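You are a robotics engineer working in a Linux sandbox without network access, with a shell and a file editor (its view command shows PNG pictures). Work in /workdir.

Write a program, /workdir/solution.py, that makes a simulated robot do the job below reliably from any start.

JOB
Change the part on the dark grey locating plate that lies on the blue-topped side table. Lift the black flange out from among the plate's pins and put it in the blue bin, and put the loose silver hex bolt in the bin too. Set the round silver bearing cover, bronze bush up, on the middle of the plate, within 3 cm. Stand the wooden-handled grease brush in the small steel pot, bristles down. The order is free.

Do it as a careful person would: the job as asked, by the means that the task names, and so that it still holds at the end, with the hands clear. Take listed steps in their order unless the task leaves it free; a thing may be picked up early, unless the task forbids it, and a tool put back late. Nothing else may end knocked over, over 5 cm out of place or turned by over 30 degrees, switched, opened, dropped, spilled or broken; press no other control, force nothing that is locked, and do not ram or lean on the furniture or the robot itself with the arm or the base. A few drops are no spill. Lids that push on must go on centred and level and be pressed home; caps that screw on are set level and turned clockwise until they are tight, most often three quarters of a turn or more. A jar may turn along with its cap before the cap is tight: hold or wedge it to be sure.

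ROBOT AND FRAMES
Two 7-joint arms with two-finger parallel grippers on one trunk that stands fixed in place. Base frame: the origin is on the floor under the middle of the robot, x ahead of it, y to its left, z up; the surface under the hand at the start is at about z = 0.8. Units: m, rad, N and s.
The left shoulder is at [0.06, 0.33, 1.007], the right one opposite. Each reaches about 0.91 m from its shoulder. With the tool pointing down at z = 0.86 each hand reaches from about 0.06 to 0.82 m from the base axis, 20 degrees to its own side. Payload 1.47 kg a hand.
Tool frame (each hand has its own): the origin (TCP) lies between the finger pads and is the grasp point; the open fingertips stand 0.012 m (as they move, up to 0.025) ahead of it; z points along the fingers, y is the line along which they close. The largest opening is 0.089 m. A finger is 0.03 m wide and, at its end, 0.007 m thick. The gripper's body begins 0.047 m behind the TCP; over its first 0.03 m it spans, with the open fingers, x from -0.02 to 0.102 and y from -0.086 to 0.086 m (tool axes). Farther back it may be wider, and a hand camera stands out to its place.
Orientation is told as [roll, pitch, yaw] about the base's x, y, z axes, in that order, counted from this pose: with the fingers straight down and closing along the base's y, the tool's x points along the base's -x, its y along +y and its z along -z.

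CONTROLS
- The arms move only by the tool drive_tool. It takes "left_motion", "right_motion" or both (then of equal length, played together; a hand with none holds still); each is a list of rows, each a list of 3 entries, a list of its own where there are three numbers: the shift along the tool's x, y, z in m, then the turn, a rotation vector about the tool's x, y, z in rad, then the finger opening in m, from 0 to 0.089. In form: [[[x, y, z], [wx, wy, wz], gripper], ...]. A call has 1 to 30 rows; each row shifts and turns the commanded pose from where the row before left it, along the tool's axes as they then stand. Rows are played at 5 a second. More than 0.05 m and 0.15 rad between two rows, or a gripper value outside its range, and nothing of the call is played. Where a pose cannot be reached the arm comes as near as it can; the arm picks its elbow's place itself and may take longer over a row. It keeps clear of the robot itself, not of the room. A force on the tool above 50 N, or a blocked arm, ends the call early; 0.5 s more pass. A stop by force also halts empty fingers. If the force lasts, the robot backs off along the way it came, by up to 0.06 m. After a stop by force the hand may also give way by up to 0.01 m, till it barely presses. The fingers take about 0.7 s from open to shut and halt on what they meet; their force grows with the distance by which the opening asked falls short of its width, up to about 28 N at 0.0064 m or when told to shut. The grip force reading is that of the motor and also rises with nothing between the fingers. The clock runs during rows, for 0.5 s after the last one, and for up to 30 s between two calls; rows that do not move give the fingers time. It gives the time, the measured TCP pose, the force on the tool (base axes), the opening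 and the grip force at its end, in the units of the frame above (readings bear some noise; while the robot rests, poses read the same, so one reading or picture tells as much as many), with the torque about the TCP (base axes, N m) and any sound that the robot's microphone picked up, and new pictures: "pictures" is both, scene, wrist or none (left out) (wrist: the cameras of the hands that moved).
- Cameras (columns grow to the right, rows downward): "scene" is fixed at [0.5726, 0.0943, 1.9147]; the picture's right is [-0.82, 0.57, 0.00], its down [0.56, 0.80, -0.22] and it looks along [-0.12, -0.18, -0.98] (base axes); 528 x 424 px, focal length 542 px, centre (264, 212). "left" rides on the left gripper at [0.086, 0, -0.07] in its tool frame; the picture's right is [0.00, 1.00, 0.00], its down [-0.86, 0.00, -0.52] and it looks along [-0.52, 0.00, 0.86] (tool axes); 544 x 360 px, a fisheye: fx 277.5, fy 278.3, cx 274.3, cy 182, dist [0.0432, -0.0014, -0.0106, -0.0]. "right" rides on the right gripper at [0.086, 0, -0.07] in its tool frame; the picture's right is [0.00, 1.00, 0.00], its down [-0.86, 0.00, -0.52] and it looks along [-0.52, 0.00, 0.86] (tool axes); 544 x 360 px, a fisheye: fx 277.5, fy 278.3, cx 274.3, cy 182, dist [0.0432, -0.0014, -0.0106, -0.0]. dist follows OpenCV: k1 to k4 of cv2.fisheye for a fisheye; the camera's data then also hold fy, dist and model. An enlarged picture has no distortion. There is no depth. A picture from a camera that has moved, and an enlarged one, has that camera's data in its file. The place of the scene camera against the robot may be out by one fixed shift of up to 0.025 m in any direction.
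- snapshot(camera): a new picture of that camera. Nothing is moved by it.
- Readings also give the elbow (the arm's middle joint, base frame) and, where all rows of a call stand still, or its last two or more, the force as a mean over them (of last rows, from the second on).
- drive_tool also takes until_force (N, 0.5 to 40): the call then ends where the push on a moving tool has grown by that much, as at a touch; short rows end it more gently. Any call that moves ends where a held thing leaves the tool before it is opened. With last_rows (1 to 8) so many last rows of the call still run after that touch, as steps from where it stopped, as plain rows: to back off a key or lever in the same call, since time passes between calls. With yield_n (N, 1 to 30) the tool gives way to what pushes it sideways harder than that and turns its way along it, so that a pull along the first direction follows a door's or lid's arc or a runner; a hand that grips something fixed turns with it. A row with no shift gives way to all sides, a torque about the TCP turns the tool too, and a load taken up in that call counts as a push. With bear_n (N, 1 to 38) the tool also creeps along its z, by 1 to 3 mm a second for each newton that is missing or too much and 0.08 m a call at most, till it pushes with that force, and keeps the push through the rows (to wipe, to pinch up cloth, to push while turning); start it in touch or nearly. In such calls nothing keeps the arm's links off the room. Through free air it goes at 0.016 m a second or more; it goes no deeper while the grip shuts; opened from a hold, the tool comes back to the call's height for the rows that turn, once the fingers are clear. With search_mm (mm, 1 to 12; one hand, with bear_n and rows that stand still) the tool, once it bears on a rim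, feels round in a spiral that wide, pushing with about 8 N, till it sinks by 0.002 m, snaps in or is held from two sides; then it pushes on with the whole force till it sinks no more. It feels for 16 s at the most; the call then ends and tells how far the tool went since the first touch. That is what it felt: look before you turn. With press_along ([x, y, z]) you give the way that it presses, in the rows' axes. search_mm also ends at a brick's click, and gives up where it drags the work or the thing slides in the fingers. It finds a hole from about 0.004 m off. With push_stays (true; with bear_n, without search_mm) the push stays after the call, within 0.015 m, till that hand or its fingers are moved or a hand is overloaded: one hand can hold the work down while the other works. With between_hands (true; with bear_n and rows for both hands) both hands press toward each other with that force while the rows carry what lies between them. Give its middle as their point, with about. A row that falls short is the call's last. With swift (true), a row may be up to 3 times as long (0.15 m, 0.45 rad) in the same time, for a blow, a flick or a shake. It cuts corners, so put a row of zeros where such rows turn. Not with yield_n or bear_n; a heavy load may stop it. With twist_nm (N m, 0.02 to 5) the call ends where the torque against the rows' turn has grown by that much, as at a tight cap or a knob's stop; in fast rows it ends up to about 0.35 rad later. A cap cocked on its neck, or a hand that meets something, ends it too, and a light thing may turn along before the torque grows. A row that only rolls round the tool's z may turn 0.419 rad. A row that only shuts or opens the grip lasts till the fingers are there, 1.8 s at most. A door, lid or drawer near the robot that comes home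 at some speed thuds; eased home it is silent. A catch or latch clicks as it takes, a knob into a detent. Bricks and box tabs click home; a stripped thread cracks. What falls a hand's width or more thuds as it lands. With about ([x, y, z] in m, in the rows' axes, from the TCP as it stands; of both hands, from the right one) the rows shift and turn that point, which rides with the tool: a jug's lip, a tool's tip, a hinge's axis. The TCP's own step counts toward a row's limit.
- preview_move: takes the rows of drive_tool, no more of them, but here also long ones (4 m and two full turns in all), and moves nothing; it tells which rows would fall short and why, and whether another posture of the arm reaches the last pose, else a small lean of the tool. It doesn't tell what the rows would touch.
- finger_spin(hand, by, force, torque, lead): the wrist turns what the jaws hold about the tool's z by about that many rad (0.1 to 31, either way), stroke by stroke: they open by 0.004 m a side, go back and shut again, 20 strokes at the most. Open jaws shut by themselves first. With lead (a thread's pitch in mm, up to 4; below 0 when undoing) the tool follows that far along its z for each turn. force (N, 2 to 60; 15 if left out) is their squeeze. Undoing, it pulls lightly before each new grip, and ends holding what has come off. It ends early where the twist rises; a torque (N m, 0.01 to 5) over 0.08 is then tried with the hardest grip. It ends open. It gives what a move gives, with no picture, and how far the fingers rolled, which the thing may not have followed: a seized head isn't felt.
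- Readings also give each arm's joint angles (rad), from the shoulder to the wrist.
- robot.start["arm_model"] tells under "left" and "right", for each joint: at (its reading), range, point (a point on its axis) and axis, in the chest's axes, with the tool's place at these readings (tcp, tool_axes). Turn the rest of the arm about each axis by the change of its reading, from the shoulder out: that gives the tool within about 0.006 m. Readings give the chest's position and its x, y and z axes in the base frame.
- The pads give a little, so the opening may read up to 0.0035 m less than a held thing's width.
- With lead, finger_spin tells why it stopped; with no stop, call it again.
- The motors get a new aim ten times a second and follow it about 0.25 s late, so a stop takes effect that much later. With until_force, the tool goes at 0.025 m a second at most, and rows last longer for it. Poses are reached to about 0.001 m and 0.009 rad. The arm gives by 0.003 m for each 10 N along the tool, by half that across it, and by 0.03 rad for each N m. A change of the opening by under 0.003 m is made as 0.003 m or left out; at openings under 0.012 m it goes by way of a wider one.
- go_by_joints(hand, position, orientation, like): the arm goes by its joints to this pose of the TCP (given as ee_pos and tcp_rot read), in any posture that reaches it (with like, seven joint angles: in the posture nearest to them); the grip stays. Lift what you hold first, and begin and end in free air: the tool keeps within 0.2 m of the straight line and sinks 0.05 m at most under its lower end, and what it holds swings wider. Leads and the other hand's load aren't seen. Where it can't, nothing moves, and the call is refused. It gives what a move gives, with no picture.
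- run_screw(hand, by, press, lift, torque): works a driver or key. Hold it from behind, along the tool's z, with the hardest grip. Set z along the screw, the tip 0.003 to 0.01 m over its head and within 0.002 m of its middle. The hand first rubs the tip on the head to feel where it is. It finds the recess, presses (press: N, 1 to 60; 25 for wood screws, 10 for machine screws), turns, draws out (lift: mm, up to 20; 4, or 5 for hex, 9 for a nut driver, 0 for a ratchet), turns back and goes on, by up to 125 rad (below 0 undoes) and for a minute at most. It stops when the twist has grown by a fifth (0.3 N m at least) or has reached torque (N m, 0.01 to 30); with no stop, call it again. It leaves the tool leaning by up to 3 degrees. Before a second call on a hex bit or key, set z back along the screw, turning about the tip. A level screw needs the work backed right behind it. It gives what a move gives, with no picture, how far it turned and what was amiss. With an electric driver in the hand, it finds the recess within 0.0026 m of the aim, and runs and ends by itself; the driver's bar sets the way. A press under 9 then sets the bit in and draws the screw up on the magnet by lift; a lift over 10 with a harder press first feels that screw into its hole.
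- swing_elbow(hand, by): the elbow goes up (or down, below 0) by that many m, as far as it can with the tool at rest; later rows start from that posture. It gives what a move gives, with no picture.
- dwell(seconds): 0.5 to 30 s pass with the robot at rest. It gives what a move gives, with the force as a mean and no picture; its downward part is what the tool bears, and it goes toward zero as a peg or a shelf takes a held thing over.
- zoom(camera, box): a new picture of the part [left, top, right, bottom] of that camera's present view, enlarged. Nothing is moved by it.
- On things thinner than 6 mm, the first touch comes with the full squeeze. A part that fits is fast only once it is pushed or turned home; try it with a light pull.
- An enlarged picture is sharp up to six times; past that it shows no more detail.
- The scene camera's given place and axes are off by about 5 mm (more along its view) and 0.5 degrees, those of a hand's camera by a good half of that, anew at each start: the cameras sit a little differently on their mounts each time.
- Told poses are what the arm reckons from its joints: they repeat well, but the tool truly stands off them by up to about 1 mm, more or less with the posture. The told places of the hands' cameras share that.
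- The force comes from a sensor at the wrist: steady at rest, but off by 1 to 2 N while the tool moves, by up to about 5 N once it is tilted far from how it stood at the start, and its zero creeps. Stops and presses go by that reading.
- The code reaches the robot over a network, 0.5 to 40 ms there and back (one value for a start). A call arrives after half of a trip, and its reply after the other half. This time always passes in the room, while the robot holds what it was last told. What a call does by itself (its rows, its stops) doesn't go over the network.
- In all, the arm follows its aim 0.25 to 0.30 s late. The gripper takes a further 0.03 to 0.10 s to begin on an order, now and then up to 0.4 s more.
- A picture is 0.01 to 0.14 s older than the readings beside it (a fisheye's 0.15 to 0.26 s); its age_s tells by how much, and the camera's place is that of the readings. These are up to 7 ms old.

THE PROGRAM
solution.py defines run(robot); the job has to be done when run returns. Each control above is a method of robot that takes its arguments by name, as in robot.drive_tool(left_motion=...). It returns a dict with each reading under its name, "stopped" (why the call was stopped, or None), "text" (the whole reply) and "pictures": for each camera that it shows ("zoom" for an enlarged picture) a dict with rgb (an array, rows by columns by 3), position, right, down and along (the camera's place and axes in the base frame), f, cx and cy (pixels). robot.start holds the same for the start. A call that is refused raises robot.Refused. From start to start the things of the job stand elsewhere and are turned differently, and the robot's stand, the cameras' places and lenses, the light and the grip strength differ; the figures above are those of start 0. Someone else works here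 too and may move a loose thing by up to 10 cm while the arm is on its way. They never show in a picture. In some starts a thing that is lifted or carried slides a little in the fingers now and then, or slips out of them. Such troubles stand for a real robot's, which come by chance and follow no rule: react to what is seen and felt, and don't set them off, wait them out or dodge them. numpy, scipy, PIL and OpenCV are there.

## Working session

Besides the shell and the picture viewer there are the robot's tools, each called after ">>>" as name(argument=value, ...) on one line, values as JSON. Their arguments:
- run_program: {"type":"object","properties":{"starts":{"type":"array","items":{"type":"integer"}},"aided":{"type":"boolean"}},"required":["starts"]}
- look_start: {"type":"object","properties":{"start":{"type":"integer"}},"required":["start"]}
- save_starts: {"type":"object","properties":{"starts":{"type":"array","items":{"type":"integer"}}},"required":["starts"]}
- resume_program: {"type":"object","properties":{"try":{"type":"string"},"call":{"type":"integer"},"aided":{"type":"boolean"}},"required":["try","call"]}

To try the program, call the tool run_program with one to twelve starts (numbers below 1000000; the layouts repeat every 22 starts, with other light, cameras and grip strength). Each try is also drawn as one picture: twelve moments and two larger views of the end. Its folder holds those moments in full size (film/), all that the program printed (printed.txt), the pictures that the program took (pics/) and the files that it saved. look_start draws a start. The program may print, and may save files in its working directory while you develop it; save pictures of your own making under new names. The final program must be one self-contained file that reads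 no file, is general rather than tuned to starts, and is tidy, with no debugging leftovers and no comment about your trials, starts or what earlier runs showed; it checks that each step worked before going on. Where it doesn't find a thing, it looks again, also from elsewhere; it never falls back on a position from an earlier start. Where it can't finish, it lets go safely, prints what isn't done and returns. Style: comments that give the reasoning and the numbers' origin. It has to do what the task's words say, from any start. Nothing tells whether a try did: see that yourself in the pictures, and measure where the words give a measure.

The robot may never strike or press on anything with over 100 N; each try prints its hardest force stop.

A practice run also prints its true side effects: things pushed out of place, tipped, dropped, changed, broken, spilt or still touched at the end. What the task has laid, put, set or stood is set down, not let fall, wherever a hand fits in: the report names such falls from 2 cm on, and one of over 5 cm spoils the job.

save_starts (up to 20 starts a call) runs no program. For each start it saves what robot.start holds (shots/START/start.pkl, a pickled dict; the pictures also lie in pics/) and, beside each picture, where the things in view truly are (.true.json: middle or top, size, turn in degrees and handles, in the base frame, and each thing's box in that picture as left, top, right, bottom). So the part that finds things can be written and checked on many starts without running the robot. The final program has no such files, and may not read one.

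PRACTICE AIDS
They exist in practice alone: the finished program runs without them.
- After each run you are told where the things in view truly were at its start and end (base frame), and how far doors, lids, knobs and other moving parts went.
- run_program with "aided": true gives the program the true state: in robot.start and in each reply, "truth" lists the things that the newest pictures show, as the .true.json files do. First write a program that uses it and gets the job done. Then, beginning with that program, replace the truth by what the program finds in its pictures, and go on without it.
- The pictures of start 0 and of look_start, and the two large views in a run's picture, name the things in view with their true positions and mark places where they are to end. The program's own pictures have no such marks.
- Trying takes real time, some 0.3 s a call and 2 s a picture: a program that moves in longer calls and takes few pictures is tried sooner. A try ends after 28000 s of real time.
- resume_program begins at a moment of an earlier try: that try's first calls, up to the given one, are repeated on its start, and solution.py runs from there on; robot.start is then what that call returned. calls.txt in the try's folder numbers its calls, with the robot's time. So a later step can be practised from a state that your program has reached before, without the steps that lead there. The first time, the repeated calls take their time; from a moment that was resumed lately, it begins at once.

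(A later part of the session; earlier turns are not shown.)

View /workdir/view/ends_052.png

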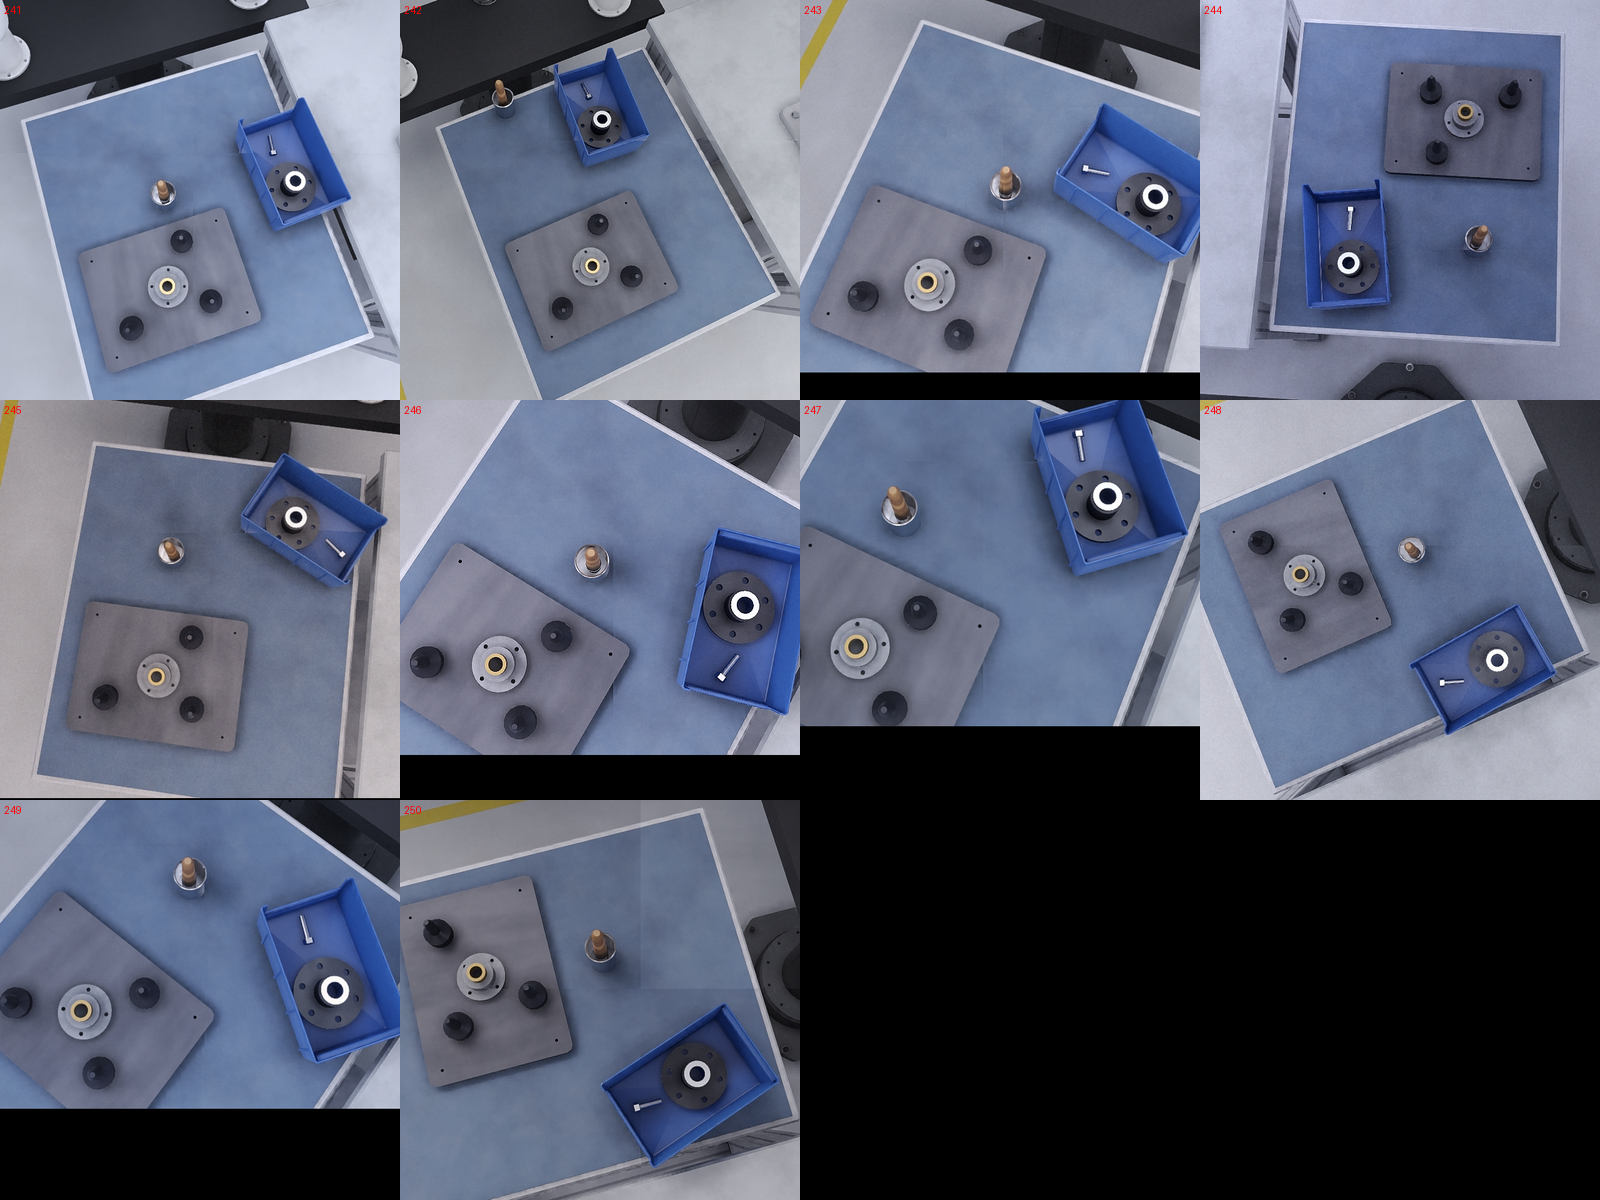

